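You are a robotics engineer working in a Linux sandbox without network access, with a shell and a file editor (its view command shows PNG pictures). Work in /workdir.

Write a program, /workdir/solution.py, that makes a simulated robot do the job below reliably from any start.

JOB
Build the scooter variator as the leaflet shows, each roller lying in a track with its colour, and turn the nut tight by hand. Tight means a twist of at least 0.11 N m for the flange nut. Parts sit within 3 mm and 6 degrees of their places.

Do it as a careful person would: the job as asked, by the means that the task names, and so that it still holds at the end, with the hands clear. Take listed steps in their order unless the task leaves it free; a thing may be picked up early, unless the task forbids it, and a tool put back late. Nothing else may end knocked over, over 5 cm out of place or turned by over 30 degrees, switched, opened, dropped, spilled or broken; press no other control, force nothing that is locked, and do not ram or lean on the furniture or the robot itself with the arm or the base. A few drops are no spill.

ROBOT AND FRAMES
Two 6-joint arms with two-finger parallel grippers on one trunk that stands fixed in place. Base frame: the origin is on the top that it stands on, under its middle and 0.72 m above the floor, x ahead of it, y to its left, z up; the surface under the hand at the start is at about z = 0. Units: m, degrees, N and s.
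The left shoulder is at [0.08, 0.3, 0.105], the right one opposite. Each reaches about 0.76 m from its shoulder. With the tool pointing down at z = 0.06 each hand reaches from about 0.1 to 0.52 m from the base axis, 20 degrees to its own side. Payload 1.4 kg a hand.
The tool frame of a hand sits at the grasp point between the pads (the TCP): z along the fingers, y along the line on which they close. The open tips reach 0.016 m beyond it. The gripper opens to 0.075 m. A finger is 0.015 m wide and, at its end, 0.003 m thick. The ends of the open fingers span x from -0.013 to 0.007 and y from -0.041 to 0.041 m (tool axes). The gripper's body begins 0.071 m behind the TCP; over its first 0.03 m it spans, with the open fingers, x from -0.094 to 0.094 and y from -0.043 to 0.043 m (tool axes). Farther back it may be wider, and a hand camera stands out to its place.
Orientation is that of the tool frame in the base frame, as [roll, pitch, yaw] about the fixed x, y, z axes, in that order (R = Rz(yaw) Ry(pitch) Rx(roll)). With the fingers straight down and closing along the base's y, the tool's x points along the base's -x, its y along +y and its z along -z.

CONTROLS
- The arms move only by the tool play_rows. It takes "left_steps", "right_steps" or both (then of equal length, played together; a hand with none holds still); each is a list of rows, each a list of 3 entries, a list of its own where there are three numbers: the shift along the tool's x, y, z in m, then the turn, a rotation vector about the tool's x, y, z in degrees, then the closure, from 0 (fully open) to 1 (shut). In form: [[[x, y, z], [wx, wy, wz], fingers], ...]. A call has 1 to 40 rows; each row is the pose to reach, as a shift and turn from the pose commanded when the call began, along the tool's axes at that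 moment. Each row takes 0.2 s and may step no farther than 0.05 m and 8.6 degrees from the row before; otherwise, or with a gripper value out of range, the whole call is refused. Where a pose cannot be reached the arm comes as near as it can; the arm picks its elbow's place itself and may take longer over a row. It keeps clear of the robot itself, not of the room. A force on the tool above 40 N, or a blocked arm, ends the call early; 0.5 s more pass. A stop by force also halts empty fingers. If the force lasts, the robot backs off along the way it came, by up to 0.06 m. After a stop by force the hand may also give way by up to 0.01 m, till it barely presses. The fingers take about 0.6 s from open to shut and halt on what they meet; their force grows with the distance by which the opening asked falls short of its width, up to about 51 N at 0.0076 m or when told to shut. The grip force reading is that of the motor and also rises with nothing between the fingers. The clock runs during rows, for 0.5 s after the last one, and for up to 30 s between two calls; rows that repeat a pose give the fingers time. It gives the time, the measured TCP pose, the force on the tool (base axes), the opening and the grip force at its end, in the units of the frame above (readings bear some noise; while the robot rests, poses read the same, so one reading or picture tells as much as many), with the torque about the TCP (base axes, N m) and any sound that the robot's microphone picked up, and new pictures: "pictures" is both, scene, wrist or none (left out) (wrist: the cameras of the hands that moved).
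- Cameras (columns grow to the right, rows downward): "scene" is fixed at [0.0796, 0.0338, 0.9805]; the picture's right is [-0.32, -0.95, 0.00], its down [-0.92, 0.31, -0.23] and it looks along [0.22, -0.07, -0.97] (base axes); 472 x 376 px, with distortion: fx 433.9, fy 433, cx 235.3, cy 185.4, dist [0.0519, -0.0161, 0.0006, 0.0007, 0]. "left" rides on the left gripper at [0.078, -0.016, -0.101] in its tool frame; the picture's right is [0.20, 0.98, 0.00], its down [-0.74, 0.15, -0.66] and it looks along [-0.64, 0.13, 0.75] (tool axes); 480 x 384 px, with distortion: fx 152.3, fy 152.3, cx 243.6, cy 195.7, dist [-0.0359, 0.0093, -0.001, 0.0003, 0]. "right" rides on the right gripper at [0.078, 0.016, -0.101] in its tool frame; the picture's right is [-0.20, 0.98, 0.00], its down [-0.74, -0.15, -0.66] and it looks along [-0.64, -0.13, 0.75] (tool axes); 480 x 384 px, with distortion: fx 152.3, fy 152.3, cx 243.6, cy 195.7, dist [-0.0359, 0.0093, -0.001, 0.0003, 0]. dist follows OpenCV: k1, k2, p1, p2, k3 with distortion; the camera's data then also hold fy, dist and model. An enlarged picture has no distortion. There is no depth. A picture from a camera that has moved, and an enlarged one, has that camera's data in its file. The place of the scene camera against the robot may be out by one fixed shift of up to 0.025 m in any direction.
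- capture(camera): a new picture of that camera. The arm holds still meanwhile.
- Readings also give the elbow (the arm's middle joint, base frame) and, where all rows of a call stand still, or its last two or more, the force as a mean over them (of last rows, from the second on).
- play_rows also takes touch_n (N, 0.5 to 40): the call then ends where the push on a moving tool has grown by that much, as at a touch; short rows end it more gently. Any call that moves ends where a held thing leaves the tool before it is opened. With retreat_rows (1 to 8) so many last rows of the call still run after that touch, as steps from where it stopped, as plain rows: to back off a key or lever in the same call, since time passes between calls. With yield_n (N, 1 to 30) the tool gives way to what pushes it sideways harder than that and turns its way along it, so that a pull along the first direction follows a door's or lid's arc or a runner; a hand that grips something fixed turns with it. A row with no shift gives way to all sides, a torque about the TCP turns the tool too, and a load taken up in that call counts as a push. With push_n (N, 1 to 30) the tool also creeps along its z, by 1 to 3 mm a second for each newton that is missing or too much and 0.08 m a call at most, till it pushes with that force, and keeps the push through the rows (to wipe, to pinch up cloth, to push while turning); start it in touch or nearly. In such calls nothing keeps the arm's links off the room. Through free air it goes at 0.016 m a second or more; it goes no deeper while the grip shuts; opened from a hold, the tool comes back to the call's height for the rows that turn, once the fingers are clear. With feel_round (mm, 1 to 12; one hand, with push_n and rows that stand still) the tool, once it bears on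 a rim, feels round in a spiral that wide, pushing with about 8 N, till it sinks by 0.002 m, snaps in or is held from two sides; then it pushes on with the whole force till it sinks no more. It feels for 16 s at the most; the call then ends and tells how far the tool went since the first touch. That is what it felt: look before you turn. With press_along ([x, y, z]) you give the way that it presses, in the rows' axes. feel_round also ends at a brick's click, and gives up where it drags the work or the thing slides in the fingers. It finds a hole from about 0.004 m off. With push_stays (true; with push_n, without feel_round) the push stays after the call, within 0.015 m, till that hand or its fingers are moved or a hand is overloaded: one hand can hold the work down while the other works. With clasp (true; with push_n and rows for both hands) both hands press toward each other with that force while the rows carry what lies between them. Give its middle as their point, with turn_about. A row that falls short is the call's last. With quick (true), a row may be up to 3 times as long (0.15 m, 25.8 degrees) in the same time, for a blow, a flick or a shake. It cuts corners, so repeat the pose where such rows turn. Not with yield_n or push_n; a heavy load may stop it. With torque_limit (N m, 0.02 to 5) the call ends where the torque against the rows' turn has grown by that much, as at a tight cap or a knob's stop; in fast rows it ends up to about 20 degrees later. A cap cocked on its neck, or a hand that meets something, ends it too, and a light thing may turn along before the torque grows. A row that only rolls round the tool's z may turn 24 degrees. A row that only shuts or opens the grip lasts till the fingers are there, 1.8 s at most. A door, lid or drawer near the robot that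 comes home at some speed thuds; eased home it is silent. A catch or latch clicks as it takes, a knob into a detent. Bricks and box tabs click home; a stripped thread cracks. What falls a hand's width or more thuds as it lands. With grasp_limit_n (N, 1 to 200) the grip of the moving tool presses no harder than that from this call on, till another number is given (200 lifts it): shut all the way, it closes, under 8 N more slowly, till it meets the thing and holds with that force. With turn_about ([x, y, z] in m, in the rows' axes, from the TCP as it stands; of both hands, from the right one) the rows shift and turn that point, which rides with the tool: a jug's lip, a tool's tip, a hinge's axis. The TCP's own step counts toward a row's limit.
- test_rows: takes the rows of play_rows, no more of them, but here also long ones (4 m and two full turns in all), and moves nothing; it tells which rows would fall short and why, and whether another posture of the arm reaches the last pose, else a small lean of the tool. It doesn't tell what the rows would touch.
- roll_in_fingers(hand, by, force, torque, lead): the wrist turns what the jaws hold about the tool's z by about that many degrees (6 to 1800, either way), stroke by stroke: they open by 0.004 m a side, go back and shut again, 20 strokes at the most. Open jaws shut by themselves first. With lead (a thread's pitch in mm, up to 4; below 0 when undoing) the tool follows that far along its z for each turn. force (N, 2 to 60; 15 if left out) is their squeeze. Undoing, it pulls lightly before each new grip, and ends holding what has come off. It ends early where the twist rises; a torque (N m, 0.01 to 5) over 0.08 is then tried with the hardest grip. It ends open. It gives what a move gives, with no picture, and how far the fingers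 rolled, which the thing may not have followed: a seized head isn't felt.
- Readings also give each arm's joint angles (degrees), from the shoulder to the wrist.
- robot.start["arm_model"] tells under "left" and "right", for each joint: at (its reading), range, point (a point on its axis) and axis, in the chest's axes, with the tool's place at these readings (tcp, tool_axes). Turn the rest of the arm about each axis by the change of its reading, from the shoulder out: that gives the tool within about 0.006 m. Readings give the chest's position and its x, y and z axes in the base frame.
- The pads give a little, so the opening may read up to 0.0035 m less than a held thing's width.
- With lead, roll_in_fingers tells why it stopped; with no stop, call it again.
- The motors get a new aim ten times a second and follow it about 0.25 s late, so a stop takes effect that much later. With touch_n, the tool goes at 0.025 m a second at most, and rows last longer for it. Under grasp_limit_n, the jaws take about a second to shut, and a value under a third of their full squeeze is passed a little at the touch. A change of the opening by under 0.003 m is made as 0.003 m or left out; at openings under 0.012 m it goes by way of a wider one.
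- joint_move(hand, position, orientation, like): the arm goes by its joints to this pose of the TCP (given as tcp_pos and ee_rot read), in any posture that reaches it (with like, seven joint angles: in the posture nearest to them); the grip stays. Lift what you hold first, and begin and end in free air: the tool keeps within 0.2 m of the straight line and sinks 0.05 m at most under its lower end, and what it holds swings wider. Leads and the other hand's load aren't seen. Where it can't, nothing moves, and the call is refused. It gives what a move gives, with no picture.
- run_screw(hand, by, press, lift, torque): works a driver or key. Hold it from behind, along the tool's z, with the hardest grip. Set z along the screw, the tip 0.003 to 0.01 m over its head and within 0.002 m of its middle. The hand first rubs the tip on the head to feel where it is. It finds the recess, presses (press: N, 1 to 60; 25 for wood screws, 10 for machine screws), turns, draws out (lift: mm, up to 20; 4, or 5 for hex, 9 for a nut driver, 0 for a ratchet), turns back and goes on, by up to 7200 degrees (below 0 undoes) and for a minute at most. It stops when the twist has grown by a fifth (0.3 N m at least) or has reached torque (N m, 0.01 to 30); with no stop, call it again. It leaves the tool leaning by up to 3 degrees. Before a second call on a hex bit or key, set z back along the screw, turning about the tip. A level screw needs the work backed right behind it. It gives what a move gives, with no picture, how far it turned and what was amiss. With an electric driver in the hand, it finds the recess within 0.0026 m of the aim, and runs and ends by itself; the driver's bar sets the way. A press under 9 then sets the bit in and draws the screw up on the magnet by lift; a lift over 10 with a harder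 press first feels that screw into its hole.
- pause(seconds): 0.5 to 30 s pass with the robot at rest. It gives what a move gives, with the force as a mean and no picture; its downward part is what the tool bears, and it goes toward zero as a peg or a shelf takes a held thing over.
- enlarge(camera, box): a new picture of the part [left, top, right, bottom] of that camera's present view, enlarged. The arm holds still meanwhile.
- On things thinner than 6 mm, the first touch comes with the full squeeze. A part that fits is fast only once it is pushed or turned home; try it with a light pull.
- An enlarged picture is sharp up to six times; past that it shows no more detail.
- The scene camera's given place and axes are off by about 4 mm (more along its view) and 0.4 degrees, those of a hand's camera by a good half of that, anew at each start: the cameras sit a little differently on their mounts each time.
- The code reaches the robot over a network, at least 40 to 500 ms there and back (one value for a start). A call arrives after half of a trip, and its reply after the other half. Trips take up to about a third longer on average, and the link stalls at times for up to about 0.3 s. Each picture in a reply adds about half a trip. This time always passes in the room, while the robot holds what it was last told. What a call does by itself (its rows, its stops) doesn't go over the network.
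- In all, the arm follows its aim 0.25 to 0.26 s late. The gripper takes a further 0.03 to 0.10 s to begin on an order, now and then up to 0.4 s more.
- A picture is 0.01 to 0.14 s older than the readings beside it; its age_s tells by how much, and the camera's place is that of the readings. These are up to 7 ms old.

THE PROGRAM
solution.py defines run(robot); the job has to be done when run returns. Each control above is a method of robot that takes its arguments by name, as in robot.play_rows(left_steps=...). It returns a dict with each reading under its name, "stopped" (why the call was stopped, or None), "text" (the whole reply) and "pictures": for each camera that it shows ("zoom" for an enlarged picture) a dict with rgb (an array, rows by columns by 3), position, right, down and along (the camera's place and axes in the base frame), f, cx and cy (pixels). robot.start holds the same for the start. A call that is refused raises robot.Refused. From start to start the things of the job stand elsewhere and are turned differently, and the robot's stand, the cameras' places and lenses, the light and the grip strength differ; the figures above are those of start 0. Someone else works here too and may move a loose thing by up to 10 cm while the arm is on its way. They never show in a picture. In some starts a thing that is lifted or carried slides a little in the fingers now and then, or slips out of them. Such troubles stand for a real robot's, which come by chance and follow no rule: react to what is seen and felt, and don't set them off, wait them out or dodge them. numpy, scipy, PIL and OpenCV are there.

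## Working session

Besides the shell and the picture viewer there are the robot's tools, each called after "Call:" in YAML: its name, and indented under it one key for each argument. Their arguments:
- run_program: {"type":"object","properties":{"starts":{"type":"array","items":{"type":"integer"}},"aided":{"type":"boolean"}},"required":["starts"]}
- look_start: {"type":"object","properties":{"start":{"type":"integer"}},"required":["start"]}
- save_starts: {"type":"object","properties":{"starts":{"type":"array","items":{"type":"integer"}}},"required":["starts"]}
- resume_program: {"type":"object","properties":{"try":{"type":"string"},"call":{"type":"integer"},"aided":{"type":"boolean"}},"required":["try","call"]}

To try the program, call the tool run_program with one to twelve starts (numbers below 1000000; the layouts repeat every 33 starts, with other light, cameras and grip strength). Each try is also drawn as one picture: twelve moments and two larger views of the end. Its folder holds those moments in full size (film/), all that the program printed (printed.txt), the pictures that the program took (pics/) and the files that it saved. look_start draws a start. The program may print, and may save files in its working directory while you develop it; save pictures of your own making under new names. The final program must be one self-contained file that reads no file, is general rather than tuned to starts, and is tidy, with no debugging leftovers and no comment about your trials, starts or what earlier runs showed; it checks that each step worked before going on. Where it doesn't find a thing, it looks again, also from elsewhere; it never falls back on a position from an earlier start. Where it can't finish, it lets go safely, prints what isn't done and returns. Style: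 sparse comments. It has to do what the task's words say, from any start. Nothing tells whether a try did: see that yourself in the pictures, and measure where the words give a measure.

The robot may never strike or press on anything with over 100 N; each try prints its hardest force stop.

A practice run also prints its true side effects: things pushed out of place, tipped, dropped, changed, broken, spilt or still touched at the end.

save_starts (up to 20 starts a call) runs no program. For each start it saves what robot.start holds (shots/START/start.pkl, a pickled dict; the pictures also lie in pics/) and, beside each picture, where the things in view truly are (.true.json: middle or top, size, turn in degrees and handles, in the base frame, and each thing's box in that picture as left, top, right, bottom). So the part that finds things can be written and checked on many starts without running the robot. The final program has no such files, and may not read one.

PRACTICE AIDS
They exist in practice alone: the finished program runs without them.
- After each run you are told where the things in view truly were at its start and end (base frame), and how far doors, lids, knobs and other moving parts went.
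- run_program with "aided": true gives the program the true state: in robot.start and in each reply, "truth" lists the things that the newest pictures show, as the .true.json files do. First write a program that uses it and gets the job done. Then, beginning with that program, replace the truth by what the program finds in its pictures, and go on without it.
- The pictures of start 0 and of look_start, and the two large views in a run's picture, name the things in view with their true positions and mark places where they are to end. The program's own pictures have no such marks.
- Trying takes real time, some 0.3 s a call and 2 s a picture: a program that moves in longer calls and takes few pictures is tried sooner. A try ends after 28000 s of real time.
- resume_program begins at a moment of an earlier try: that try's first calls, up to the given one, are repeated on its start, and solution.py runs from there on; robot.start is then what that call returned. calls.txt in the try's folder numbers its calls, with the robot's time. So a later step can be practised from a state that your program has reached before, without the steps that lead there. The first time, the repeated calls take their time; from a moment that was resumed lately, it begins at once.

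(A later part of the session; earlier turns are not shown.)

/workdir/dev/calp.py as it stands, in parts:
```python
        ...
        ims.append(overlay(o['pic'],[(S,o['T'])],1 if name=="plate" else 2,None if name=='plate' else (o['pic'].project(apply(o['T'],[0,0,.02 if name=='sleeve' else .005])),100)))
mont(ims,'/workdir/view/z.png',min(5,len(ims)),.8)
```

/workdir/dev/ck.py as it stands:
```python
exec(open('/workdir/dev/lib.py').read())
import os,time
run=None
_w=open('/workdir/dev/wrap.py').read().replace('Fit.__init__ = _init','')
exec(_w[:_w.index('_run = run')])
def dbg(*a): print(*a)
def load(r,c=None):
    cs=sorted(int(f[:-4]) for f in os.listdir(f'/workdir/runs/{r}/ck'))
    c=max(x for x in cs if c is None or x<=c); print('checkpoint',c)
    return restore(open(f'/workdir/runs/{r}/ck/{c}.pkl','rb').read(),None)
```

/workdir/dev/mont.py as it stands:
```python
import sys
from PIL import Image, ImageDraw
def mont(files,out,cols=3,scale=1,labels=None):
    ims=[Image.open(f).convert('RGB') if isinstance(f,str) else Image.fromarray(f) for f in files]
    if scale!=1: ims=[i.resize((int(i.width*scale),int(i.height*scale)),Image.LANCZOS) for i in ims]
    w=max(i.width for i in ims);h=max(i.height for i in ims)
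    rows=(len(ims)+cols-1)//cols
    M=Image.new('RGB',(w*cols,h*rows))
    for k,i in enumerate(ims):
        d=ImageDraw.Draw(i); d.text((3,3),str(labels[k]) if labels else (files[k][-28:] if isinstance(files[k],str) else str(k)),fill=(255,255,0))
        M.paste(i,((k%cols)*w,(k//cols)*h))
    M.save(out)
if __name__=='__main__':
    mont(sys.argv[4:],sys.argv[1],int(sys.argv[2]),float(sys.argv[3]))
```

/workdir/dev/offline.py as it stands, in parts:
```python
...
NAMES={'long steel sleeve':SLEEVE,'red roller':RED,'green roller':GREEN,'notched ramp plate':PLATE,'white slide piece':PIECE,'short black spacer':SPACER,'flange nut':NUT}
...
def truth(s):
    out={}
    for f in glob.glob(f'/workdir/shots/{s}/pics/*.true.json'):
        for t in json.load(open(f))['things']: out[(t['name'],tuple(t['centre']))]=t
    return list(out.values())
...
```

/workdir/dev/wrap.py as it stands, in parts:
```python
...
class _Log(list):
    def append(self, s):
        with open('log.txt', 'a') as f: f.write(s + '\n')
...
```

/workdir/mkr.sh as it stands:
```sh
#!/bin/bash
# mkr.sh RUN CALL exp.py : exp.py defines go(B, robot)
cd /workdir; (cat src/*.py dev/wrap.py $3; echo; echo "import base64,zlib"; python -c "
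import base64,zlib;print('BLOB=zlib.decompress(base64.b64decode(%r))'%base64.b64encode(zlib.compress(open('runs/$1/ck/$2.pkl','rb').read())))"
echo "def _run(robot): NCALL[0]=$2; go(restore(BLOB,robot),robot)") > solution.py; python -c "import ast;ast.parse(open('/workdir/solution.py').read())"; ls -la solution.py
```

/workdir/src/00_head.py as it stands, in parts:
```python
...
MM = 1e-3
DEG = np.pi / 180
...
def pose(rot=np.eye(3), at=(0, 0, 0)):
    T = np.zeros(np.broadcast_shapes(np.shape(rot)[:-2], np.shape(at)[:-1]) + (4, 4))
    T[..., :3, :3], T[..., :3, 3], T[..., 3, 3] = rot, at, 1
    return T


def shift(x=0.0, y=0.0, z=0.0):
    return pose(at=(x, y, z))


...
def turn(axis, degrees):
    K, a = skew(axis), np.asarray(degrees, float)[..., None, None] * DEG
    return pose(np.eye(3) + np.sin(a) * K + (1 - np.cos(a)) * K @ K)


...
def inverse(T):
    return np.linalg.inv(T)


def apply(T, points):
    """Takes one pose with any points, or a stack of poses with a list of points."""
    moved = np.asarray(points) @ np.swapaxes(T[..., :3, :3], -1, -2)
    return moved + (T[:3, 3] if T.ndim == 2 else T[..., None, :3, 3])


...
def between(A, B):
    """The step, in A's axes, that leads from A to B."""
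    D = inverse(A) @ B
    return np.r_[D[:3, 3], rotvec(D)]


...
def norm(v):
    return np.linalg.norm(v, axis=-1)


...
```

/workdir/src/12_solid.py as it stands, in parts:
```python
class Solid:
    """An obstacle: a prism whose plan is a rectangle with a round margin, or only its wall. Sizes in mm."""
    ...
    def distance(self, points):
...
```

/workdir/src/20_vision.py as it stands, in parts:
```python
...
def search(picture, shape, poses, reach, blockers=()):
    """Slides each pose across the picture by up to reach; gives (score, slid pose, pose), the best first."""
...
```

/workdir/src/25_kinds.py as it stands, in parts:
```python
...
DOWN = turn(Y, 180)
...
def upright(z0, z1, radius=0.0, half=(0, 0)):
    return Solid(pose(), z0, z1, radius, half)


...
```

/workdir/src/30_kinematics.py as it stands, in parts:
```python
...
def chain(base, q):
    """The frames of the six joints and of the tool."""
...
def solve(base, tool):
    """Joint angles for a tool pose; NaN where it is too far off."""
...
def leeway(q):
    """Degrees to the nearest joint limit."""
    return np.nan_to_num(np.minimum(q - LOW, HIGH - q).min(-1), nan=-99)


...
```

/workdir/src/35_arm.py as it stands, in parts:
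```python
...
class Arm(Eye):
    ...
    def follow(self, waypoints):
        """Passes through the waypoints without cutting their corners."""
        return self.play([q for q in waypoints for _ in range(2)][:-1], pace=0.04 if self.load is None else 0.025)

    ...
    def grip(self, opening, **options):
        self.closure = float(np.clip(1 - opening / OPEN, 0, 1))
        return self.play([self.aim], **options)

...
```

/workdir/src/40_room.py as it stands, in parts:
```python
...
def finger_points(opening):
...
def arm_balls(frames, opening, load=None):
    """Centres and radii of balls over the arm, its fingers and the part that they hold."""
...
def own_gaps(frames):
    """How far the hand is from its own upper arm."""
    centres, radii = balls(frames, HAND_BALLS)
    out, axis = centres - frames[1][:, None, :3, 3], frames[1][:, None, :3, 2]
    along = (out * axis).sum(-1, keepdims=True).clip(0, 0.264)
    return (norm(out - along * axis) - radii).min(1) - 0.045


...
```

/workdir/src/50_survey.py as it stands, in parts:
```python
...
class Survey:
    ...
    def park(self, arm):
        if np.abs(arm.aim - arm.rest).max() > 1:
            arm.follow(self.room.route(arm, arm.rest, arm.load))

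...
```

```bash
cd /workdir; ls -t exp | head -40; cat dev/lib.py dev/offline.py; grep -l test_rows exp/*.py; cat src/12_solid.py
```

```text
x_cross.py
a2.py
a1.py
d2.py
tr.py
d1.py
k1.py
can.py
st.py
n2.py
n1.py
e8.py
e7.py
e6.py
e5.py
e4.py
e3.py
e2.py
e1.py
import glob,pickle,sys,json,os
sys.path.insert(0,'/workdir/dev')
from mont import mont
for _f in sorted(glob.glob('/workdir/src/*.py')): exec(compile(open(_f).read(),_f,'exec'))
np.set_printoptions(precision=3,suppress=True,linewidth=170)
def overlay(pic,items,scale=2,crop=None,flip=True,gamma=.7):
    im=cv2.resize(((pic.rgb/255).clip(0,1)**gamma*255).astype(np.uint8),None,fx=scale,fy=scale,interpolation=cv2.INTER_CUBIC)
    for it in items:
        shape,T=it[:2]; bl=it[2] if len(it)>2 else ()
        P,N=pic.outline(shape,T,bl)
        if not len(P): continue
        uv=pic.project(apply(T,P)); _,o,w=pic.match(shape,T,bl,1.5)
        for p,oo,ww in zip(uv,o,w):
            cv2.circle(im,tuple(np.round(((p+.5)*scale-.5)*16).astype(int)),20,(255,255,0) if ww>.1 and abs(oo)<1 else (255,0,255),-1,cv2.LINE_AA,4)
    if crop is not None:
        c,h=crop; c=np.clip(np.array(c)*scale,h*scale,np.array(im.shape[1::-1])-h*scale).astype(int); h=int(h*scale); im=im[c[1]-h:c[1]+h,c[0]-h:c[0]+h]
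    return np.ascontiguousarray(im[::-1,::-1]) if flip else im
def calibrate(build,p,free,obs,rounds=(4,3,2,2,1.5),fixedpose=False,sig=1.5):
    """obs: list of dict(pic,T,prior,cov,bl). Alternates pose fits with a Schur step on the sizes."""
    p=dict(p);p0=dict(p)
    for reach in rounds:
        counts=[]; orig=Shape._samples
        def rec(self,l):
            t=orig(self,l); counts.append(t); return t
        Shape._samples=rec; S=build(p); alt=[]
        for k in free:
            it=iter(counts); Shape._samples=lambda self,l: next(it); alt.append(build({**p,k:p[k]+.01}))
        Shape._samples=orig
        H=np.eye(len(free))/sig**2; g=np.array([p0[k]-p[k] for k in free])/sig**2; res=[]
        for o in obs:
            f=Fit([o['pic']],S,o['T'],o['prior'],o['cov'],o.get('bl',()),reach); o['T']=T=f.pose; o['fit']=f; pic=o['pic']
            P,N=pic.outline(S,T,o.get('bl',())); 
            if not len(P): continue
            J,off,w=pic.match(S,T,o.get('bl',()),reach); eye=inverse(T)[:3,3]; allP=S.edges(eye)[0]
            from scipy.spatial import cKDTree
            idx=cKDTree(allP).query(P)[1]
            B=np.array([((a.edges(eye)[0][idx]-P)*J[:,:3]).sum(1)/.01 for a in alt]).T
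            w=w/.5**2; A=J.T@(J*w[:,None])+np.linalg.inv(o['cov']); C=J.T@(B*w[:,None]); gp=J.T@(w*off)+np.linalg.inv(o['cov'])@between(T,o['prior'])
            H+=B.T@(B*w[:,None])-C.T@np.linalg.solve(A,C); g+=B.T@(w*off)-C.T@np.linalg.solve(A,gp); res.append(np.sqrt((w*off**2).sum()/(w.sum()+1e-9)))
        d=np.linalg.solve(H,g)
        for k,x in zip(free,d): p[k]=float(p[k]+x)
    sd=np.sqrt(np.diag(np.linalg.inv(H)))
    print('rms',np.mean(res).round(2),'share',np.round([o['fit'].share for o in obs],2))
    print(', '.join(f'{k}={p[k]:.2f}'+(f'(±{s:.1f})' if s>.15 else '') for k,s in zip(free,sd)))
    return p
def finger0(side):
    s=Shape(1)
    s.hull([[x,side*y,z] for x,y,z in [(7,0,16),(-4,0,16),(7,2.5,16),(-4,2.5,16),(7,0,-65),(-75,0,-65),(7,8,-8),(-25,8,-8)]])
    s.hull([[x,side*y,z] for x,y,z in [(7,0,-8),(-25,0,-8),(7,8,-8),(-25,8,-8),(7,0,-65),(-90,0,-65),(7,35,-65),(-90,35,-65)]])
    return s
def readT(r,h): return pose(Rotation.from_euler('xyz',r[h+'_ee_rot'],degrees=True).as_matrix(),r[h+'_tcp_pos'])
exec(open('/workdir/dev/lib.py').read())
import time
def dbg(*a): pass
NAMES={'long steel sleeve':SLEEVE,'red roller':RED,'green roller':GREEN,'notched ramp plate':PLATE,'white slide piece':PIECE,'short black spacer':SPACER,'flange nut':NUT}
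class R: pass
def truth(s):
    out={}
    for f in glob.glob(f'/workdir/shots/{s}/pics/*.true.json'):
        for t in json.load(open(f))['things']: out[(t['name'],tuple(t['centre']))]=t
    return list(out.values())
if __name__=='__main__':
    for s in range(33): print(s,len([t for t in truth(s) if t['name'] in NAMES]),end='; ')
exp/tr.py
class Solid:
    """An obstacle: a prism whose plan is a rectangle with a round margin, or only its wall. Sizes in mm."""

    def __init__(self, T, z0, z1, radius=0.0, half=(0, 0), wall=None):
        self.pose, self.back, self.sizes = T, inverse(T), (z0, z1, radius, half, wall)

    def moved(self, T):
        return Solid(T @ self.pose, *self.sizes)

    def distance(self, points):
        z0, z1, radius, half, wall = self.sizes
        p = apply(self.back, points) / MM
        x, y = np.abs(p[..., 0]) - half[0], np.abs(p[..., 1]) - half[1]
        side = np.hypot(x.clip(0), y.clip(0)) + np.maximum(x, y).clip(None, 0) - radius
        if wall:
            side = np.maximum(side, -side - wall)
        end = np.maximum(z0 - p[..., 2], p[..., 2] - z1)
        return (np.hypot(side.clip(0), end.clip(0)) + np.maximum(side, end).clip(None, 0)) * MM
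```

```bash
cd /workdir; cat exp/tr.py; echo ----; cat exp/d2.py; echo ----; cat exp/k1.py; python - <<'E'
import json,glob
f=glob.glob('/workdir/shots/16/pics/*scene.true.json')[0]
print(json.load(open(f))['things'][:2])
E
ls shots | tr '\n' ' '
```

```text
def go(B, robot):
    a=B.arms[1]; rng=np.random.default_rng(0)
    a.note(robot.pause(seconds=.5)); a.aim=a.q; a.anchor()
    a.follow([B.room.raised(a,a.q,.1)])
    out=[]
    for k in range(260):
        r=rng.uniform(.08,.2); sw=rng.uniform(20,70); 
        T=shift(*a.base[:2,3],rng.uniform(.018,.06))@turn(Z,sw)@shift(r)@turn(Z,rng.uniform(-110,110))@DOWN@turn(Y,rng.choice(PITCHES))
        q=solve(a.base,T)
        if leeway(q)<2: continue
        here=chain(a.base,a.aim)[-1]
        mid=chain(a.base,np.r_[q[0],-10,20,70,q[4]/2,q[5]])[-1]
        rows=[[s[:3].tolist(),(s[3:]/DEG).tolist(),.5] for s in [between(here,x) for x in (mid,shift(z=.03)@T,T)]]
        try: t=robot.test_rows(right_steps=rows)
        except robot.Refused as e: t={'text':'REFUSED '+str(e)}
        out.append((q,t))
    pickle.dump(out,open('tr.pkl','wb')); print(out[0][1])
----
exec(open('/workdir/dev/ck.py').read())
import re
out=pickle.load(open('/workdir/runs/021_start7/tr.pkl','rb'))
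B=load('020_start7',533); a=B.arms[1]
rows=[]
for q,t in out:
    body="robot's body" in t['text']; ok='every row' in t['text']
    if not(body or ok): continue
    F=chain(a.base,q); c,r=arm_balls(F,.037)
    n=len(finger_points(.037))+sum(2+int(norm(np.subtract(x,y))/rad) for f,x,y,rad in ARM_BALLS[:2])
    hand=np.r_[np.arange(len(finger_points(.037))),np.arange(n,len(c))]
    g1=(B.room.stand[5].distance(c)-r).min()
    g2=(Solid(F[1],-30,300,45).distance(c[hand])-r[hand]).min()
    g3=(B.room.stand[6].distance(c)-r).min()
    g4=min((s.distance(c)-r).min() for s in B.room.stand[:3])
    rows.append([body,g1*1e3,g2*1e3,g3*1e3,g4*1e3,norm((F[6][:3,3]-a.base[:3,3])[:2])*1e3])
R=np.array(rows); g=np.minimum(R[:,1],R[:,2])
for lo in range(-60,70,8):
    m=(g>=lo)&(g<lo+8); print(lo,'ok',int((R[m,0]==0).sum()),'body',int(R[m,0].sum()))
b=R[R[:,0]==1]; print(b[np.argsort(-np.minimum(b[:,1],b[:,2]))][:22].round())
q=np.array([61.33,-34.27,59.74,58.24,4.01,47.34]); F=chain(a.base,q); c,r=arm_balls(F,.029); print((B.room.stand[5].distance(c)-r).min(),(Solid(F[1],-30,300,45).distance(c[hand])-r[hand]).min())
----
import glob
for f in ['00_head','10_shape','12_solid','15_models','20_vision','25_kinds']: exec(open(f'/workdir/src/{f}.py').read())
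np.set_printoptions(precision=2,suppress=True,linewidth=170)
for k in STOCK:
    print(k.name,k.middle*1e3,round(k.radius*1e3,1),[len(g.holds) for g in k.grips],[(len(l),(apply(l[0],k.middle)*1e3).round(1).tolist(),round(float(k.tilt(l[0])))) for l in k.lies], k.lies[0][0][:3,3]*1e3)
[{'name': 'long steel sleeve', 'centre': [0.258, -0.108, 0.019], 'size': [0.021, 0.021, 0.039], 'yaw': -101.0, 'tilt': 0, 'foot_top_z': [0.0, 0.039], 'box': [305, 231, 317, 244]}, {'name': 'red roller', 'centre': [0.232, 0.354, 0.019], 'size': [0.018, 0.018, 0.014], 'yaw': 155.0, 'tilt': 90, 'foot_top_z': [0.01, 0.028], 'box': [151, 117, 160, 126]}]
0 1 10 11 12 13 14 15 16 17 18 19 2 20 21 22 23 24 25 26 27 28 29 3 30 31 32 4 5 6 7 8 9 
```

```bash
cd /workdir; export OMP_NUM_THREADS=1; cat > exp/a3.py <<'E'
__name__='x'
exec(open('/workdir/dev/offline.py').read())
for s in range(33):
    out=[]
    for t in truth(s):
        if t['name'] in NAMES:
            c=np.array(t['centre'][:2]); d=[norm(c-[.06,y]) for y in (.3,-.3)]
            if min(d)<.17 or norm(c)<.14 or min(d)>.45: out.append('%s (%.3f,%.3f) yaw %d d %.3f/%.3f'%(NAMES[t['name']].name,*c,t['yaw'],min(d),max(d)))
    print(s,len([t for t in truth(s) if t['name'] in NAMES]),'; '.join(out))
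E
python exp/a3.py; cat exp/e8.py | head -40
```

```text
0 13 sleeve (0.471,-0.087) yaw -13 d 0.463/0.565; slide piece (0.147,-0.196) yaw 174 d 0.136/0.504
1 13 sleeve (0.484,0.056) yaw 44 d 0.489/0.554; red roller (0.161,0.315) yaw -177 d 0.102/0.623; red roller (0.164,0.260) yaw -177 d 0.111/0.570; red roller (0.167,0.206) yaw -177 d 0.142/0.517; slide piece (0.448,0.013) yaw 59 d 0.483/0.499; nut (0.102,-0.022) yaw -133 d 0.281/0.325
2 13 sleeve (0.122,-0.155) yaw -100 d 0.158/0.459
3 13 slide piece (0.435,-0.022) yaw 49 d 0.467/0.494
4 13 sleeve (0.093,0.168) yaw -42 d 0.136/0.469
5 13 nut (0.471,0.017) yaw -130 d 0.499/0.519
6 13 red roller (0.188,0.300) yaw -175 d 0.128/0.614; red roller (0.193,0.246) yaw -175 d 0.144/0.562; nut (0.222,-0.255) yaw -44 d 0.168/0.578
7 13 red roller (0.147,0.190) yaw -176 d 0.140/0.498; slide piece (0.105,-0.190) yaw -167 d 0.119/0.492; slide piece (0.162,-0.332) yaw -88 d 0.107/0.640
8 13 red roller (0.223,0.329) yaw 165 d 0.166/0.650; red roller (0.209,0.275) yaw 165 d 0.151/0.594; red roller (0.195,0.222) yaw 165 d 0.156/0.539; slide piece (0.115,0.072) yaw -27 d 0.235/0.376
9 13 red roller (0.142,0.252) yaw 179 d 0.095/0.558; red roller (0.141,0.197) yaw 179 d 0.131/0.504; ramp plate (0.024,-0.134) yaw -69 d 0.170/0.435; spacer (0.428,0.031) yaw 101 d 0.456/0.495
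10 12 red roller (0.100,0.029) yaw -140 d 0.274/0.331; red roller (0.135,-0.014) yaw -140 d 0.296/0.323; slide piece (0.168,-0.240) yaw 87 d 0.124/0.551
11 13 green roller (0.434,-0.003) yaw -162 d 0.478/0.481; slide piece (0.201,-0.354) yaw 68 d 0.151/0.669; slide piece (0.145,-0.181) yaw 156 d 0.146/0.488
12 13 spacer (0.145,-0.384) yaw -109 d 0.120/0.689
13 13 red roller (0.222,0.337) yaw -170 d 0.166/0.657; slide piece (0.064,0.041) yaw 175 d 0.259/0.341
14 13 sleeve (0.172,-0.179) yaw -80 d 0.165/0.492; red roller (0.186,0.372) yaw 179 d 0.145/0.684
15 13 red roller (0.130,0.196) yaw 155 d 0.125/0.501; red roller (0.107,0.146) yaw 155 d 0.161/0.448; red roller (0.084,0.096) yaw 155 d 0.205/0.397; nut (0.114,-0.233) yaw -127 d 0.086/0.536
16 13 red roller (0.209,0.304) yaw 155 d 0.149/0.622; red roller (0.186,0.254) yaw 155 d 0.134/0.568; spacer (0.169,-0.243) yaw 23 d 0.123/0.554
17 13 red roller (0.187,0.219) yaw 159 d 0.151/0.534; red roller (0.167,0.168) yaw 159 d 0.170/0.480; green roller (0.456,0.079) yaw -167 d 0.453/0.548; slide piece (0.088,-0.102) yaw -128 d 0.200/0.403; slide piece (0.117,0.004) yaw -125 d 0.301/0.309
18 13 sleeve (0.138,0.006) yaw -52 d 0.304/0.316; slide piece (0.489,0.043) yaw -149 d 0.500/0.549; spacer (0.484,0.116) yaw -81 d 0.462/0.594
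19 12 red roller (0.225,0.292) yaw 167 d 0.165/0.615; red roller (0.213,0.238) yaw 167 d 0.165/0.559; slide piece (0.408,0.002) yaw 168 d 0.458/0.461; slide piece (0.522,-0.102) yaw 36 d 0.503/0.612; slide piece (0.574,-0.096) yaw -46 d 0.553/0.649
20 12 red roller (0.162,0.212) yaw -174 d 0.135/0.522; green roller (0.480,0.118) yaw -170 d 0.458/0.593; slide piece (0.489,-0.095) yaw -118 d 0.475/0.583
21 12 red roller (0.219,0.248) yaw 165 d 0.167/0.571; slide piece (0.092,-0.147) yaw 84 d 0.156/0.448; spacer (0.480,0.053) yaw 77 d 0.487/0.549
22 13 sleeve (-0.002,-0.154) yaw -170 d 0.159/0.458; slide piece (0.140,-0.355) yaw 78 d 0.097/0.660; spacer (0.067,-0.101) yaw 2 d 0.199/0.401
23 13 green roller (0.457,0.062) yaw -148 d 0.463/0.537; slide piece (0.167,-0.190) yaw -12 d 0.153/0.502; slide piece (0.118,-0.219) yaw 23 d 0.100/0.522; slide piece (0.195,-0.256) yaw -25 d 0.142/0.572; nut (0.191,-0.351) yaw 19 d 0.141/0.664
24 13 red roller (0.188,0.337) yaw 180 d 0.133/0.650; red roller (0.188,0.282) yaw 180 d 0.129/0.596; red roller (0.187,0.227) yaw 180 d 0.146/0.542; slide piece (0.407,-0.013) yaw 98 d 0.450/0.467; nut (0.072,0.043) yaw -117 d 0.257/0.343
25 13 red roller (0.216,0.294) yaw 160 d 0.156/0.614; red roller (0.197,0.242) yaw 160 d 0.149/0.559; red roller (0.179,0.190) yaw 160 d 0.162/0.504; spacer (0.437,-0.023) yaw -122 d 0.468/0.496
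26 13 red roller (0.227,0.294) yaw -166 d 0.167/0.617; spacer (0.451,0.002) yaw -46 d 0.492/0.494
27 12 red roller (0.163,0.302) yaw 168 d 0.103/0.611; red roller (0.152,0.249) yaw 168 d 0.105/0.557; slide piece (0.471,-0.019) yaw -141 d 0.498/0.520; slide piece (0.136,-0.249) yaw -94 d 0.092/0.554
28 12 sleeve (0.481,-0.023) yaw -19 d 0.504/0.531; spacer (0.154,-0.261) yaw -9 d 0.102/0.569; nut (0.130,-0.207) yaw -156 d 0.116/0.512
29 12 sleeve (0.174,-0.245) yaw 18 d 0.127/0.557; slide piece (0.138,0.199) yaw -29 d 0.128/0.505; nut (0.089,-0.070) yaw 127 d 0.232/0.371
30 13 slide piece (0.185,-0.193) yaw -31 d 0.165/0.509; nut (0.128,-0.197) yaw 160 d 0.123/0.502
31 13 red roller (0.211,0.285) yaw 170 d 0.152/0.604; red roller (0.201,0.231) yaw 170 d 0.157/0.549; ramp plate (0.190,-0.327) yaw -136 d 0.133/0.640; slide piece (0.437,-0.040) yaw 50 d 0.458/0.508; nut (0.186,-0.186) yaw -21 d 0.170/0.502
32 13 ramp plate (0.432,0.028) yaw 91 d 0.461/0.496; slide piece (0.116,-0.191) yaw -173 d 0.123/0.494
def run(robot):
    S=Survey(robot); data=[]; lf=S.learn_fixture
    def learn(eye,fit):
        if eye.name!='scene': data.append((eye.name,eye.q,eye.aim,fit.pose,fit.information))
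        lf(eye,fit)
    S.learn_fixture=learn; S.take_stock=lambda:None; S.begin(); rng=np.random.default_rng(0); middle=apply(S.fixture(),.03*Z)
    for a in S.arms:
        q=S.viewpoints(a,middle,[.17,.2,.25,.32])
        for i in rng.permutation(len(q))[:22]:
            S.travel(a,q[i]); S.sight_fixture(a,a.zoom(middle,.1))
    pickle.dump((data,[(a.base,a.mount) for a in S.arms],S.fixture(),S.calibration.state),open('log.pkl','wb'))
```

```bash
cd /workdir; export OMP_NUM_THREADS=1; python exp/d2.py | head -20; python - <<'E'
import pickle
out=pickle.load(open('/workdir/runs/021_start7/tr.pkl','rb'))
import collections,re
print(len(out))
c=collections.Counter(re.sub(r'[\d.]+','N',t['text'])[:330] for q,t in out)
for k,v in c.most_common(12): print(v,k)
print([t for q,t in out if 'body' in t['text']][:2])
E
```

```text
checkpoint 533
-60 ok 0 body 0
-52 ok 0 body 0
-44 ok 0 body 0
-36 ok 0 body 0
-28 ok 0 body 0
-20 ok 0 body 0
-12 ok 0 body 0
-4 ok 0 body 0
4 ok 0 body 0
12 ok 0 body 0
20 ok 0 body 0
28 ok 0 body 0
36 ok 0 body 0
44 ok 0 body 0
52 ok 0 body 0
60 ok 0 body 0
68 ok 0 body 0
[[  1. -39. -94.  11.  83.  86.]
 [  1. -26. -94.  18. 135.  96.]
248
132 every row is in reach
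18 right hand would fall short: row N, N, N (row N: joint N at its end (N is at the shoulder); short by N m and N degrees; another posture of the arm reaches the last pose)
15 right hand would fall short: row N, N (row N: the arm would meet the robot's body; short by N m and N degrees; no clear posture reaches the last pose from here)
10 right hand would fall short: row N, N (row N: the arm would meet the robot's body; short by N m and N degrees; no clear posture reaches the last pose from here; it does with the tool turned by [-N, N, N] degrees about the base axes)
9 right hand would fall short: row N, N (row N: the arm would meet the robot's body; short by N m and N degrees; no clear posture reaches the last pose from here; it does with the tool turned by [-N, N, -N] degrees about the base axes)
9 right hand would fall short: row N, N, N (row N: joint N at its end (N is at the shoulder); short by N m and N degrees; no clear posture reaches the last pose from here)
8 right hand would fall short: row N, N, N (row N: joint N at its end (N is at the shoulder); short by N m and N degrees; no clear posture reaches the last pose from here; it does with the tool turned by [-N, N, -N] degrees about the base axes)
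6 right hand would fall short: row N (row N: the arm would meet the robot's body; short by N m and N degrees; no clear posture reaches the last pose from here; it does with the tool turned by [-N, -N, N] degrees about the base axes)
6 right hand would fall short: row N (row N: the arm would meet the robot's body; short by N m and N degrees; no clear posture reaches the last pose from here; it does with the tool turned by [-N, N, N] degrees about the base axes)
5 right hand would fall short: row N, N (row N: the arm would meet the robot's body; short by N m and N degrees; no clear posture reaches the last pose from here; it does with the tool turned by [-N, -N, -N] degrees about the base axes)
5 right hand would fall short: row N (row N: the arm would meet the robot's body; short by N m and N degrees; no clear posture reaches the last pose from here; it does with the tool turned by [-N, -N, -N] degrees about the base axes)
5 right hand would fall short: row N (row N: the arm would meet the robot's body; short by N m and N degrees; no clear posture reaches the last pose from here)
[{'stopped': None, 'text': "right hand would fall short: row 2, 3 (row 2: the arm would meet the robot's body; short by 0.028 m and 11.0 degrees; no clear posture reaches the last pose from here)", 'right hand would fall short': "row 2, 3 (row 2: the arm would meet the robot's body; short by 0.028 m and 11.0 degrees; no clear posture reaches the last pose from here)", 'pictures': {}}, {'stopped': None, 'text': "right hand would fall short: row 2, 3 (row 2: the arm would meet the robot's body; short by 0.004 m and 0.0 degrees; no clear posture reaches the last pose from here; it does with the tool turned by [-14.0, -4.0, -3.0] degrees about the base axes)", 'right hand would fall short': "row 2, 3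 (row 2: the arm would meet the robot's body; short by 0.004 m and 0.0 degrees; no clear posture reaches the last pose from here; it does with the tool turned by [-14.0, -4.0, -3.0] degrees about the base axes)", 'pictures': {}}]
```

```bash
cd /workdir; cat > exp/tr2.py <<'E'
def go(B, robot):
    L, R = B.arms; rng = np.random.default_rng(1); out = []
    for a in B.arms: a.grip(0.03)
    B.park(L); B.park(R)
    def probe(a, centre, azimuths, n, tag, other):
        done = 0
        while done < n:
            az, z = rng.uniform(*azimuths), rng.choice([rng.uniform(.017, .04), rng.uniform(.04, .12)], p=[.7, .3])
            rot = turn(Z, rng.uniform(-180, 180)) @ DOWN @ turn(Y, rng.uniform(-50, 50))
            T = np.array([shift(*centre, z) @ turn(Z, az) @ shift(r) @ rot for r in np.arange(.23, .045, -.005)])
            q = solve(a.base, T); ok = leeway(q) > 1
            if ok.sum() < 5: continue
            first = ok.argmax(); last = first + np.r_[ok[first:], False].argmin()
            if .23 - .005 * last > .15 or last - first < 5: continue
            T, q = T[first:last], q[first:last]
            here = chain(a.base, a.aim)[-1]
            mids = [chain(a.base, np.r_[q[0, 0], -5, 10, 70, q[0, 4] / 2, q[0, 5]])[-1], chain(a.base, (q[0] + np.r_[q[0, 0], -5, 10, 70, q[0, 4] / 2, q[0, 5]]) / 2)[-1]]
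            rows = [[s[:3].tolist(), (s[3:] / DEG).tolist(), a.closure] for s in [between(here, x) for x in [*mids, *T]]]
            try: t = robot.test_rows(**{a.name + '_steps': rows})['text']
            except robot.Refused as e: t = 'REFUSED ' + str(e)
            out.append((tag, a.name, q, other.q, t)); done += 1
    R.follow([np.r_[10, -5, 10, 70, 0, 0]])
    probe(R, R.base[:2, 3], (-30, 60), 500, 'own', L)
    R.follow([np.r_[60, -5, 10, 70, 0, 0]])
    probe(R, (0, 0), (-80, 70), 200, 'trunk', L)
    R.follow([np.r_[-60, 10, -10, 80, 0, 0]])
    L.follow([np.r_[-60, -5, 10, 70, 0, 0]])
    probe(L, R.base[:2, 3], (10, 100), 250, 'cross', R)
    R.follow([np.r_[-60, -25, 15, 80, 0, 0]])
    probe(L, R.base[:2, 3], (10, 100), 100, 'cross2', R)
    pickle.dump((out, [a.base for a in B.arms]), open('tr.pkl', 'wb')); print(len(out))
E
./mkr.sh 022_start15 686 exp/tr2.py
```

```text
-rw-r--r-- 1 agent agent 129478 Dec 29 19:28 solution.py
```

Call:
resume_program:
  try: "022_start15"
  call: 686

```text
start 15: the program ran to its end; ended at 763 s after 1058 calls; force stops 0; side effects: none; picture: runs/027_start15/film.png
truly, at the start (base frame, m): long steel sleeve middle [0.356, -0.087, 0.019], turned -125.0 degrees; red roller middle [0.13, 0.196, 0.019], turned 155.0 degrees; red roller middle [0.107, 0.146, 0.019], turned 155.0 degrees; red roller middle [0.084, 0.096, 0.019], turned 155.0 degrees; green roller middle [0.401, 0.226, 0.019], turned 160.0 degrees; green roller middle [0.382, 0.174, 0.019], turned 160.0 degrees; green roller middle [0.363, 0.122, 0.019], turned 160.0 degrees; notched ramp plate middle [0.328, -0.263, 0.006], turned -94.0 degrees; white slide piece middle [0.214, 0.116, 0.009], turned -156.0 degrees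; white slide piece middle [0.306, -0.13, 0.009], turned 72.0 degrees; white slide piece middle [0.362, -0.04, 0.009], turned 15.0 degrees; short black spacer middle [0.177, -0.162, 0.004], turned -146.0 degrees; flange nut middle [0.114, -0.233, 0.006], turned -127.0 degrees; grooved roller strip middle [0.382, 0.174, 0.006], turned -110.0 degrees; leaflet middle [0.554, -0.097, 0.133], turned -91.0 degrees; belt spray can middle [0.625, 0.5, 0.095], turned -65.0 degrees
truly, at the end (base frame, m): notched ramp plate middle [0.245, 0.0, 0.068], turned 30.0 degrees; white slide piece middle [0.266, 0.036, 0.067], turned 60.0 degrees; white slide piece middle [0.266, -0.036, 0.067], turned -60.0 degrees; white slide piece middle [0.204, 0.0, 0.067], turned 180.0 degrees; short black spacer middle [0.245, 0.0, 0.078], turned -11.0 degrees; grooved roller strip middle [0.106, 0.146, 0.006], turned -115.0 degrees; leaflet middle [0.554, -0.097, 0.133], turned -91.0 degrees
1050
```

```bash
cd /workdir; export OMP_NUM_THREADS=1; cat > exp/sc.py <<'E'
exec(open('/workdir/dev/lib.py').read())
import re,collections
out,bases=pickle.load(open('/workdir/runs/027_start15/tr.pkl','rb'))
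BASE=dict(left=bases[0],right=bases[1])
data=collections.defaultdict(list); why=collections.Counter()
for tag,name,q,oq,t in out:
    m=re.search(r'\(row (\d+): ([^;]*);',t)
    if 'every row' in t: why[tag,'ok']+=1; data[tag].append((name,q,oq,len(q)))
    elif m:
        k=int(m[1])-3; why[tag,m[2][:30],k<0,k==0]+=1
        if k>=0 and 'body' in m[2] or k>0 and 'other' in m[2]: data[tag].append((name,q[:k+1],oq,k))
        elif k>0: data[tag].append((name,q[:k],oq,k))
    else: why[tag,t[:60]]+=1
if __name__=='__main__':
    for k,v in sorted(why.items(),key=str): print(k,v)
    # present model at the last good and first bad rows
    for tag in data:
        good,bad=[],[]
        for name,q,oq,k in data[tag]:
            F=chain(BASE[name],q); c,r=arm_balls(F,.03)
            o='left' if name=='right' else 'right'; G=chain(BASE[o],oq)
            S={'own':[Solid(BASE[name],-105,50,52)],'trunk':[upright(0, 52, 54), upright(0, 105, 40), Solid(shift(z=0.1) @ turn(Y, -22), 0, 900, 28)],
               'cross':[Solid(BASE[o],-105,50,52),Solid(G[1],-30,320,60)]}[tag.strip('2')]
            g=np.minimum(own_gaps(F),np.min([(s.distance(c)-r).min(1) for s in S],0))*1e3
            if k>0: good.append(g[:k].min())
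            if k<len(q) and k>0: bad.append(g[k])
        print(tag,'good pct',np.percentile(good,[0,5,25,50,75,95]).round(),len(good),'bad pct',np.percentile(bad,[0,5,25,50,75,95,100]).round(),len(bad))
E
python exp/sc.py
```

```text
('cross', "the arm would meet the robot's", False, False) 96
('cross', "the arm would meet the robot's", False, True) 24
('cross', "the arm would meet the robot's", True, False) 49
('cross', 'ok') 49
('cross', 'the arm would meet the other a', False, False) 32
('cross2', "the arm would meet the robot's", False, False) 32
('cross2', "the arm would meet the robot's", False, True) 3
('cross2', "the arm would meet the robot's", True, False) 27
('cross2', 'ok') 11
('cross2', 'the arm would meet the other a', False, False) 27
('own', "the arm would meet the robot's", False, False) 437
('own', "the arm would meet the robot's", False, True) 31
('own', 'joint 6 at its end (1 is at th', True, False) 8
('own', 'ok') 24
('trunk', "the arm would meet the robot's", False, False) 131
('trunk', "the arm would meet the robot's", False, True) 27
('trunk', "the arm would meet the robot's", True, False) 18
('trunk', 'ok') 19
('trunk', 'the arm would meet the other a', False, True) 4
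('trunk', 'the arm would meet the other a', True, False) 1
own good pct [-50. -40. -26. -19. -11.   6.] 461 bad pct [-54. -43. -31. -23. -16.  -2.  41.] 437
trunk good pct [-52. -35. -22. -17.  -4.   4.] 150 bad pct [-53. -36. -26. -21. -11.  -4.   7.] 131
cross good pct [-38. -33. -16.   1.  19.  46.] 177 bad pct [-43. -38. -19.  -2.  13.  48. 116.] 128
cross2 good pct [-36. -30. -25. -12.   5.  33.] 70 bad pct [-41. -34. -30. -16.   1.  26.  61.] 59
```

```bash
cd /workdir; export OMP_NUM_THREADS=1; cat > exp/sc2.py <<'E'
__name__='x'
exec(open('/workdir/exp/sc.py').read())
import cv2
# where obstacles' axes pass in the tool frame at the boundary: carve the hand's free space
grid=np.stack(np.meshgrid(np.arange(-160,161,4),np.arange(-140,141,4),np.arange(-200,41,4),indexing='ij'),-1)*MM
P=grid.reshape(-1,3).astype(np.float32)
def seg(p,a,b):
    d=b-a; t=((p-a)@d/(d@d)).clip(0,1); return norm(p-a-t[:,None]*d)
D=np.full(len(P),9.,np.float32); 
for name,q,oq,k in data['own']:
    if k<1: continue
    F=chain(BASE[name],q[k-1]); I=inverse(F[6])
    a,b=apply(I@F[1],np.array([[0,0,.03],[0,0,.24]]))
    D=np.minimum(D,seg(P,a.astype(np.float32),b.astype(np.float32)))
D=D.reshape(grid.shape[:3])*1e3
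ims=[]
for z in (-20,-44,-60,-72,-84,-100,-116,-132,-148,-164):
    k=(z+200)//4; im=cv2.applyColorMap((np.floor(D[:,:,k]/10)*10*2.5).clip(0,255).astype(np.uint8),cv2.COLORMAP_JET); im=cv2.resize(im,None,fx=4,fy=4,interpolation=cv2.INTER_NEAREST)
    cv2.drawMarker(im,(142,162),(255,255,255)); cv2.putText(im,str(z),(3,14),0,.5,(255,255,255),1); ims.append(im)
cv2.imwrite('view/z.png',np.vstack([np.hstack(ims[:5]),np.hstack(ims[5:])]))
E
python exp/sc2.py
```

```text
(no output)
```

View /workdir/view/z.png

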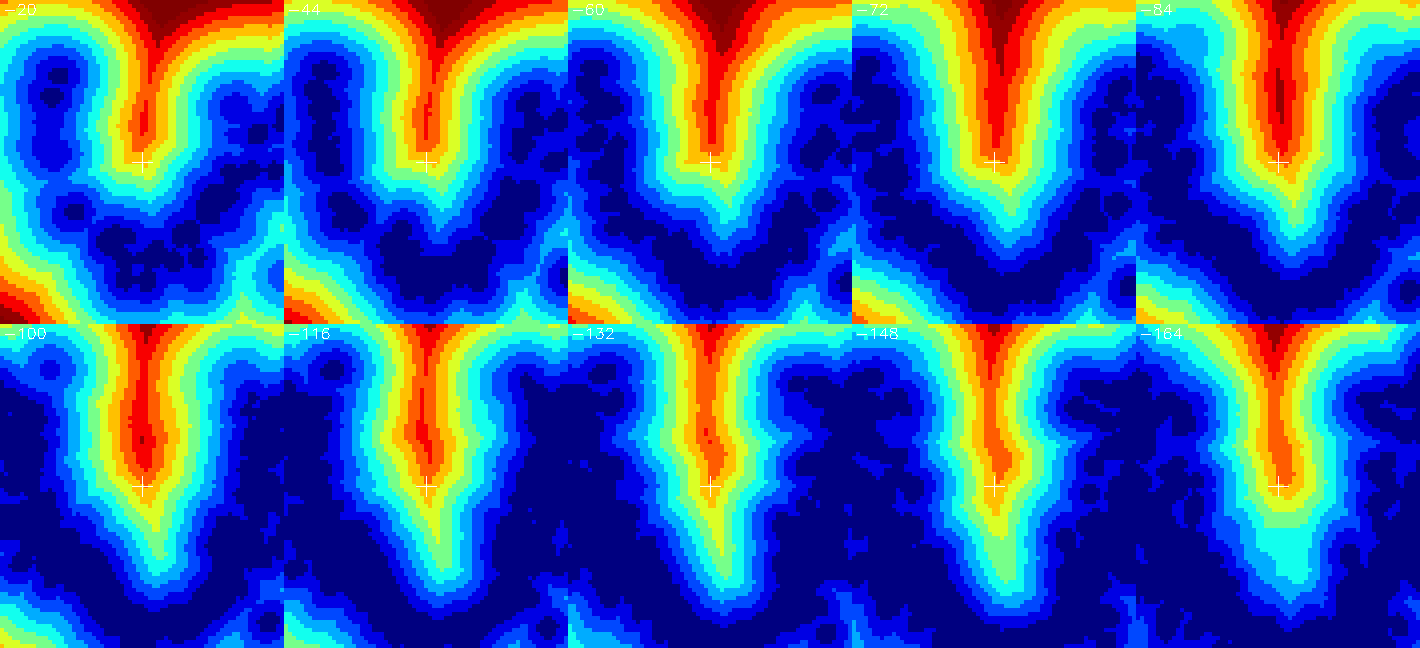

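```bash
cd /workdir; export OMP_NUM_THREADS=1; cat > exp/sc3.py <<'E'
__name__='x'
exec(open('/workdir/exp/sc.py').read())
from scipy.optimize import least_squares
rows=[]
for tag in data:
    for name,q,oq,k in data[tag]:
        if k<1: continue
        if k<len(q): rows.append((tag,name,(q[k-1]+q[k])/2,oq,1))
        else: rows.append((tag,name,q[k-1],oq,0))
tags=np.array([r[0] for r in rows]); edge=np.array([r[4] for r in rows])==1; side=np.array([1 if r[1]=='right' else -1 for r in rows])
Q=np.array([r[2] for r in rows]); OQ=np.array([r[3] for r in rows])
Bs=np.array([BASE[r[1]] for r in rows]); Os=np.array([BASE['left' if r[1]=='right' else 'right'] for r in rows])
F=chain(Bs,Q); G=chain(Os,OQ)
fp=finger_points(.03)[::3]
def loc(T,p): return np.einsum('nij,nkj->nki',inverse(T)[:,:3,:3],p)+inverse(T)[:,None,:3,3]
def cyl(p,z0,z1,r):
    s=np.hypot(p[...,0],p[...,1])-r; e=np.maximum(z0-p[...,2],p[...,2]-z1); return np.hypot(s.clip(0),e.clip(0))+np.maximum(s,e).clip(None,0)
def cap(p,z0,z1,r,x=0): return np.sqrt((p[...,0]-x)**2+p[...,1]**2+(p[...,2]-p[...,2].clip(z0,z1))**2)-r
POLE=shift(z=0.1)@turn(Y,-22)
rel={k:inverse(T)@F[6] for k,T in dict(u=F[1],b=Bs,ou=G[1],ob=Os,w=pose(at=np.zeros((len(Q),3))),p=np.array([POLE]*len(Q)),of=G[2]@turn(Y,90),oh=G[6]).items()}
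def tr(T,p): return (np.einsum('nij,nkj->nki',T[:,:3,:3],p)+T[:,None,:3,3])*1e3
P0=dict(ru=40,ux=0,u0=0,rb=45,zb=30,rou=45,rob=45,rp=28,rf=40,zf=105,rf2=54,zf2=52,rfin=2)
H0=[(-76,20,-85,22),(-44,20,-85,22),(-12,20,-85,22),(-44,0,-115,32),(-44,0,-160,34),(88,16,-115,22),(55,16,-125,10),(20,8,-125,10),(-70,15,-60,10),(-10,20,-50,10)]
SYM=[1,1,1,1,1,0,0,0,1,1]
def gaps(x,detail=False):
    p=dict(zip(P0,x)); H=x[len(P0):].reshape(-1,4)
    H=np.vstack([H,H[np.array(SYM,bool)]*[1,-1,1,1]])
    c=np.vstack([H[:,:3]*MM,fp])[None]*np.c_[side*0+1,side,side*0+1][:,None]; r=np.r_[H[:,3],[p['rfin']]*len(fp)]
    g={'u':cap(tr(rel['u'],c),p['u0'],264,p['ru'],p['ux']),'b':cyl(tr(rel['b'],c),-105,p['zb'],p['rb']),'ou':cap(tr(rel['ou'],c),p['u0'],264,p['rou'],p['ux']),'ob':cyl(tr(rel['ob'],c),-105,p['zb'],p['rob']),
       'p':cap(tr(rel['p'],c),0,900,p['rp'])}
    w=tr(rel['w'],c); g['f']=cyl(w,0,p['zf'],p['rf']); g['f2']=cyl(w,0,p['zf2'],p['rf2'])
    A=np.array([v-r for v in g.values()])
    if detail: return A.min((0,2)),np.array(list(g))[A.min(2).argmin(0)],A.min(0).argmin(1)
    return A.min((0,2))
x0=np.r_[list(P0.values()),np.ravel(H0)].astype(float)
def res(x):
    g=gaps(x); r=np.where(edge,g,np.minimum(g,0)); return np.r_[r,(x-x0)/12]
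best=None; rng=np.random.default_rng(0)
for it in range(6):
    s=least_squares(res,x0 if it==0 else best.x+rng.normal(0,5,len(x0)),loss='cauchy',f_scale=3,diff_step=None,x_scale=5,max_nfev=25)
    if best is None or s.cost<best.cost: best=s
    print(it,s.cost,flush=True)
x=best.x; print({k:round(v,1) for k,v in zip(P0,x)}); print(x[len(P0):].reshape(-1,4).round())
g,o,b=gaps(x,True)
for t in set(tags):
    m=(tags==t)&edge; print(t,np.percentile(g[m],[0,2,10,25,50,75,90,98,100]).round(1),collections.Counter(o[m]).most_common(),collections.Counter(b[m].clip(0,17)).most_common())
pickle.dump(x,open('exp/sc.pkl','wb'))
m=edge&(g>10)
for i in np.where(m)[0][:40]: print(tags[i],Q[i].round(),(F[6][i,:3,3]*1e3).round(),g[i].round(),o[i],b[i])
E
time python exp/sc3.py
```

```text
0 4924.251254561718
1 4776.278707762332
2 4753.0954281507975
3 4692.991814526453
4 4639.321220280336
Still running in the background as job /tmp/bash_jobs.1000/191f95d87fcc (pid 5247).
```

```bash
cat /tmp/bash_jobs.1000/191f95d87fcc/stdout | cut -c1-330
```

```text
0 4924.251254561718
1 4776.278707762332
2 4753.0954281507975
3 4692.991814526453
4 4639.321220280336
5 4068.988657733905
{'ru': np.float64(73.9), 'ux': np.float64(0.2), 'u0': np.float64(-3.3), 'rb': np.float64(46.5), 'zb': np.float64(1.1), 'rou': np.float64(63.9), 'rob': np.float64(122.3), 'rp': np.float64(49.4), 'rf': np.float64(61.0), 'zf': np.float64(109.9), 'rf2': np.float64(82.8), 'zf2': np.float64(81.6), 'rfin': np.float64(-31.1)}
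[[ -64.   13.  -67.    5.]
 [  -2.   35.  -67.  -20.]
 [ -18.   19.  -60.  -18.]
 [ -24.  -13.  -89.    2.]
 [ -33.   -0. -171.   15.]
 [  83.   19. -118.  -15.]
 [  66.   10. -115.  -16.]
 [ -23.    9. -147.   10.]
 [ -61.   65.   25.  -48.]
 [   1.   35.  -41.  -24.]]
cross [-24.5 -22.6 -17.1  -8.4  -0.    5.3   9.7  15.8  17.6] [(np.str_('ob'), 117), (np.str_('ou'), 5), (np.str_('f'), 3), (np.str_('f2'), 2), (np.str_('p'), 1)] [(np.int64(17), 35), (np.int64(9), 21), (np.int64(0), 15), (np.int64(10), 13), (np.int64(1), 11), (np.int64(15), 9), (np.int64(8), 8), (np.int64(5), 7), (np.int64(11),
cross2 [-21.2 -19.9 -14.8  -9.3  -0.3  10.9  19.6  30.8  37.7] [(np.str_('ob'), 57), (np.str_('p'), 1), (np.str_('f'), 1)] [(np.int64(17), 23), (np.int64(10), 12), (np.int64(8), 5), (np.int64(9), 5), (np.int64(15), 5), (np.int64(0), 5), (np.int64(5), 2), (np.int64(13), 1), (np.int64(6), 1)]
own [-13.3  -7.2  -4.6  -2.3   0.3   3.3  11.6  32.9  46.1] [(np.str_('u'), 436), (np.str_('f'), 1)] [(np.int64(5), 155), (np.int64(11), 60), (np.int64(1), 40), (np.int64(10), 29), (np.int64(6), 26), (np.int64(0), 23), (np.int64(3), 22), (np.int64(16), 17), (np.int64(13), 15), (np.int64(17), 13), (np.int64(9), 12), (np.int64(4),
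trunk [-12.   -7.5  -4.   -1.4   0.    1.6   3.5  12.4  31. ] [(np.str_('f2'), 67), (np.str_('p'), 33), (np.str_('f'), 27), (np.str_('u'), 4)] [(np.int64(17), 54), (np.int64(5), 22), (np.int64(0), 21), (np.int64(10), 11), (np.int64(9), 6), (np.int64(1), 4), (np.int64(8), 4), (np.int64(4), 2), (np.int64(11), 2), (np.int64(3), 2),
own [ 69. -29.  59.  61.   4. -67.] [ 147. -214.   26.] 14.0 u 1
own [ 86.  15.  44.  69.  18. -21.] [ 132. -213.   27.] 11.0 u 5
own [ 15.  -9.  58.  62. -17.  39.] [ 114. -207.   23.] 12.0 u 11
own [ 90. -22.  59.  55.  13. -80.] [ 139. -164.   23.] 39.0 u 13
own [-85.  -1.  65.  50. -40.  56.] [ 200. -371.   21.] 32.0 u 3
own [-32. -40.  71.  36. -42. -57.] [ 237. -312.   19.] 12.0 u 7
own [ 81.  -0.  55.  65.  30. -41.] [ 178. -240.   43.] 25.0 u 1
own [ 89.  -2.  54.  69.  38. -45.] [ 189. -219.   69.] 37.0 u 13
own [-32. -35.  65.  29. -22. -32.] [ 250. -371.   26.] 12.0 u 5
own [-59.  11.  49.  67. -11.  14.] [ 133. -339.   21.] 19.0 u 5
own [ 80. -25.  56.  64.   6. -53.] [ 129. -205.   38.] 12.0 u 1
own [ 51. -30.  63.  25.   1.   1.] [ 198. -132.   23.] 12.0 u 5
own [ 73. -18.  61.  58.  26. -68.] [ 196. -231.   36.] 30.0 u 13
own [ 51. -33.  66.  21.  17.  23.] [ 225. -151.   25.] 46.0 u 6
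own [-67. -26.  67.  52. -30.  84.] [ 217. -358.   34.] 25.0 u 10
own [ 79. -22.  56.  64.  12. -56.] [ 147. -214.   38.] 16.0 u 1
own [ 82. -20.  58.  56.  23. -81.] [ 183. -179.   39.] 42.0 u 0
own [42. 25. 35. 79. -3.  3.] [ 124. -226.   38.] 18.0 u 5
own [ 75. -17.  55.  58.   4. -37.] [ 126. -197.   22.] 16.0 u 5
own [  6.  17.  48.  72. -12.  11.] [ 109. -253.   33.] 11.0 u 5
own [48. -5. 43. 73. -4. 10.] [ 114. -213.   57.] 14.0 u 5
own [-77.  12.  55.  64. -26.  27.] [ 162. -333.   27.] 19.0 u 11
own [ 83.  -9.  57.  58.  20. -49.] [ 160. -213.   22.] 30.0 u 1
own [57. 22. 30. 86.  1. -1.] [ 122. -212.   66.] 16.0 u 5
own [ 91.   8.  43.  78.  19. -21.] [ 128. -217.   65.] 11.0 u 5
own [ 72. -31.  58.  63.  -4. -96.] [ 132. -183.   31.] 17.0 u 0
own [ 65. -40.  67.  39.  34.  51.] [ 188. -176.   28.] 35.0 u 4
own [-67.  14.  49.  71. -18.  18.] [ 143. -328.   34.] 18.0 u 16
own [ 43. -12.  49.  68.  -4.  13.] [ 116. -220.   44.] 10.0 u 5
own [-72.  10.  51.  69. -20.  23.] [ 150. -339.   34.] 20.0 u 11
own [-36. -34.  67.  27. -29. -40.] [ 249. -372.   20.] 29.0 u 5
own [-39. -35.  65.  28. -23. -32.] [ 245. -395.   30.] 15.0 u 5
own [ 87. -16.  60.  55.  26. -70.] [ 177. -187.   32.] 40.0 u 13
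own [ 20. -42.  67.  43.  21.  42.] [ 211. -280.   18.] 23.0 u 6
own [ 61. -17.  61.  60.  22. -56.] [ 185. -273.   29.] 15.0 u 13
own [35. 18. 40. 75. -4.  4.] [ 122. -238.   36.] 11.0 u 5
own [ 63. -26.  63.  52.  18. -95.] [ 209. -213.   26.] 31.0 u 0
own [ 48. -42.  68.  38.  34.  50.] [ 219. -221.   29.] 31.0 u 4
own [ 95. -14.  59.  55.  31. -71.] [ 169. -166.   39.] 45.0 u 13
own [ 60. -27.  64.  51.  17. -97.] [ 212. -218.   22.] 31.0 u 0
```

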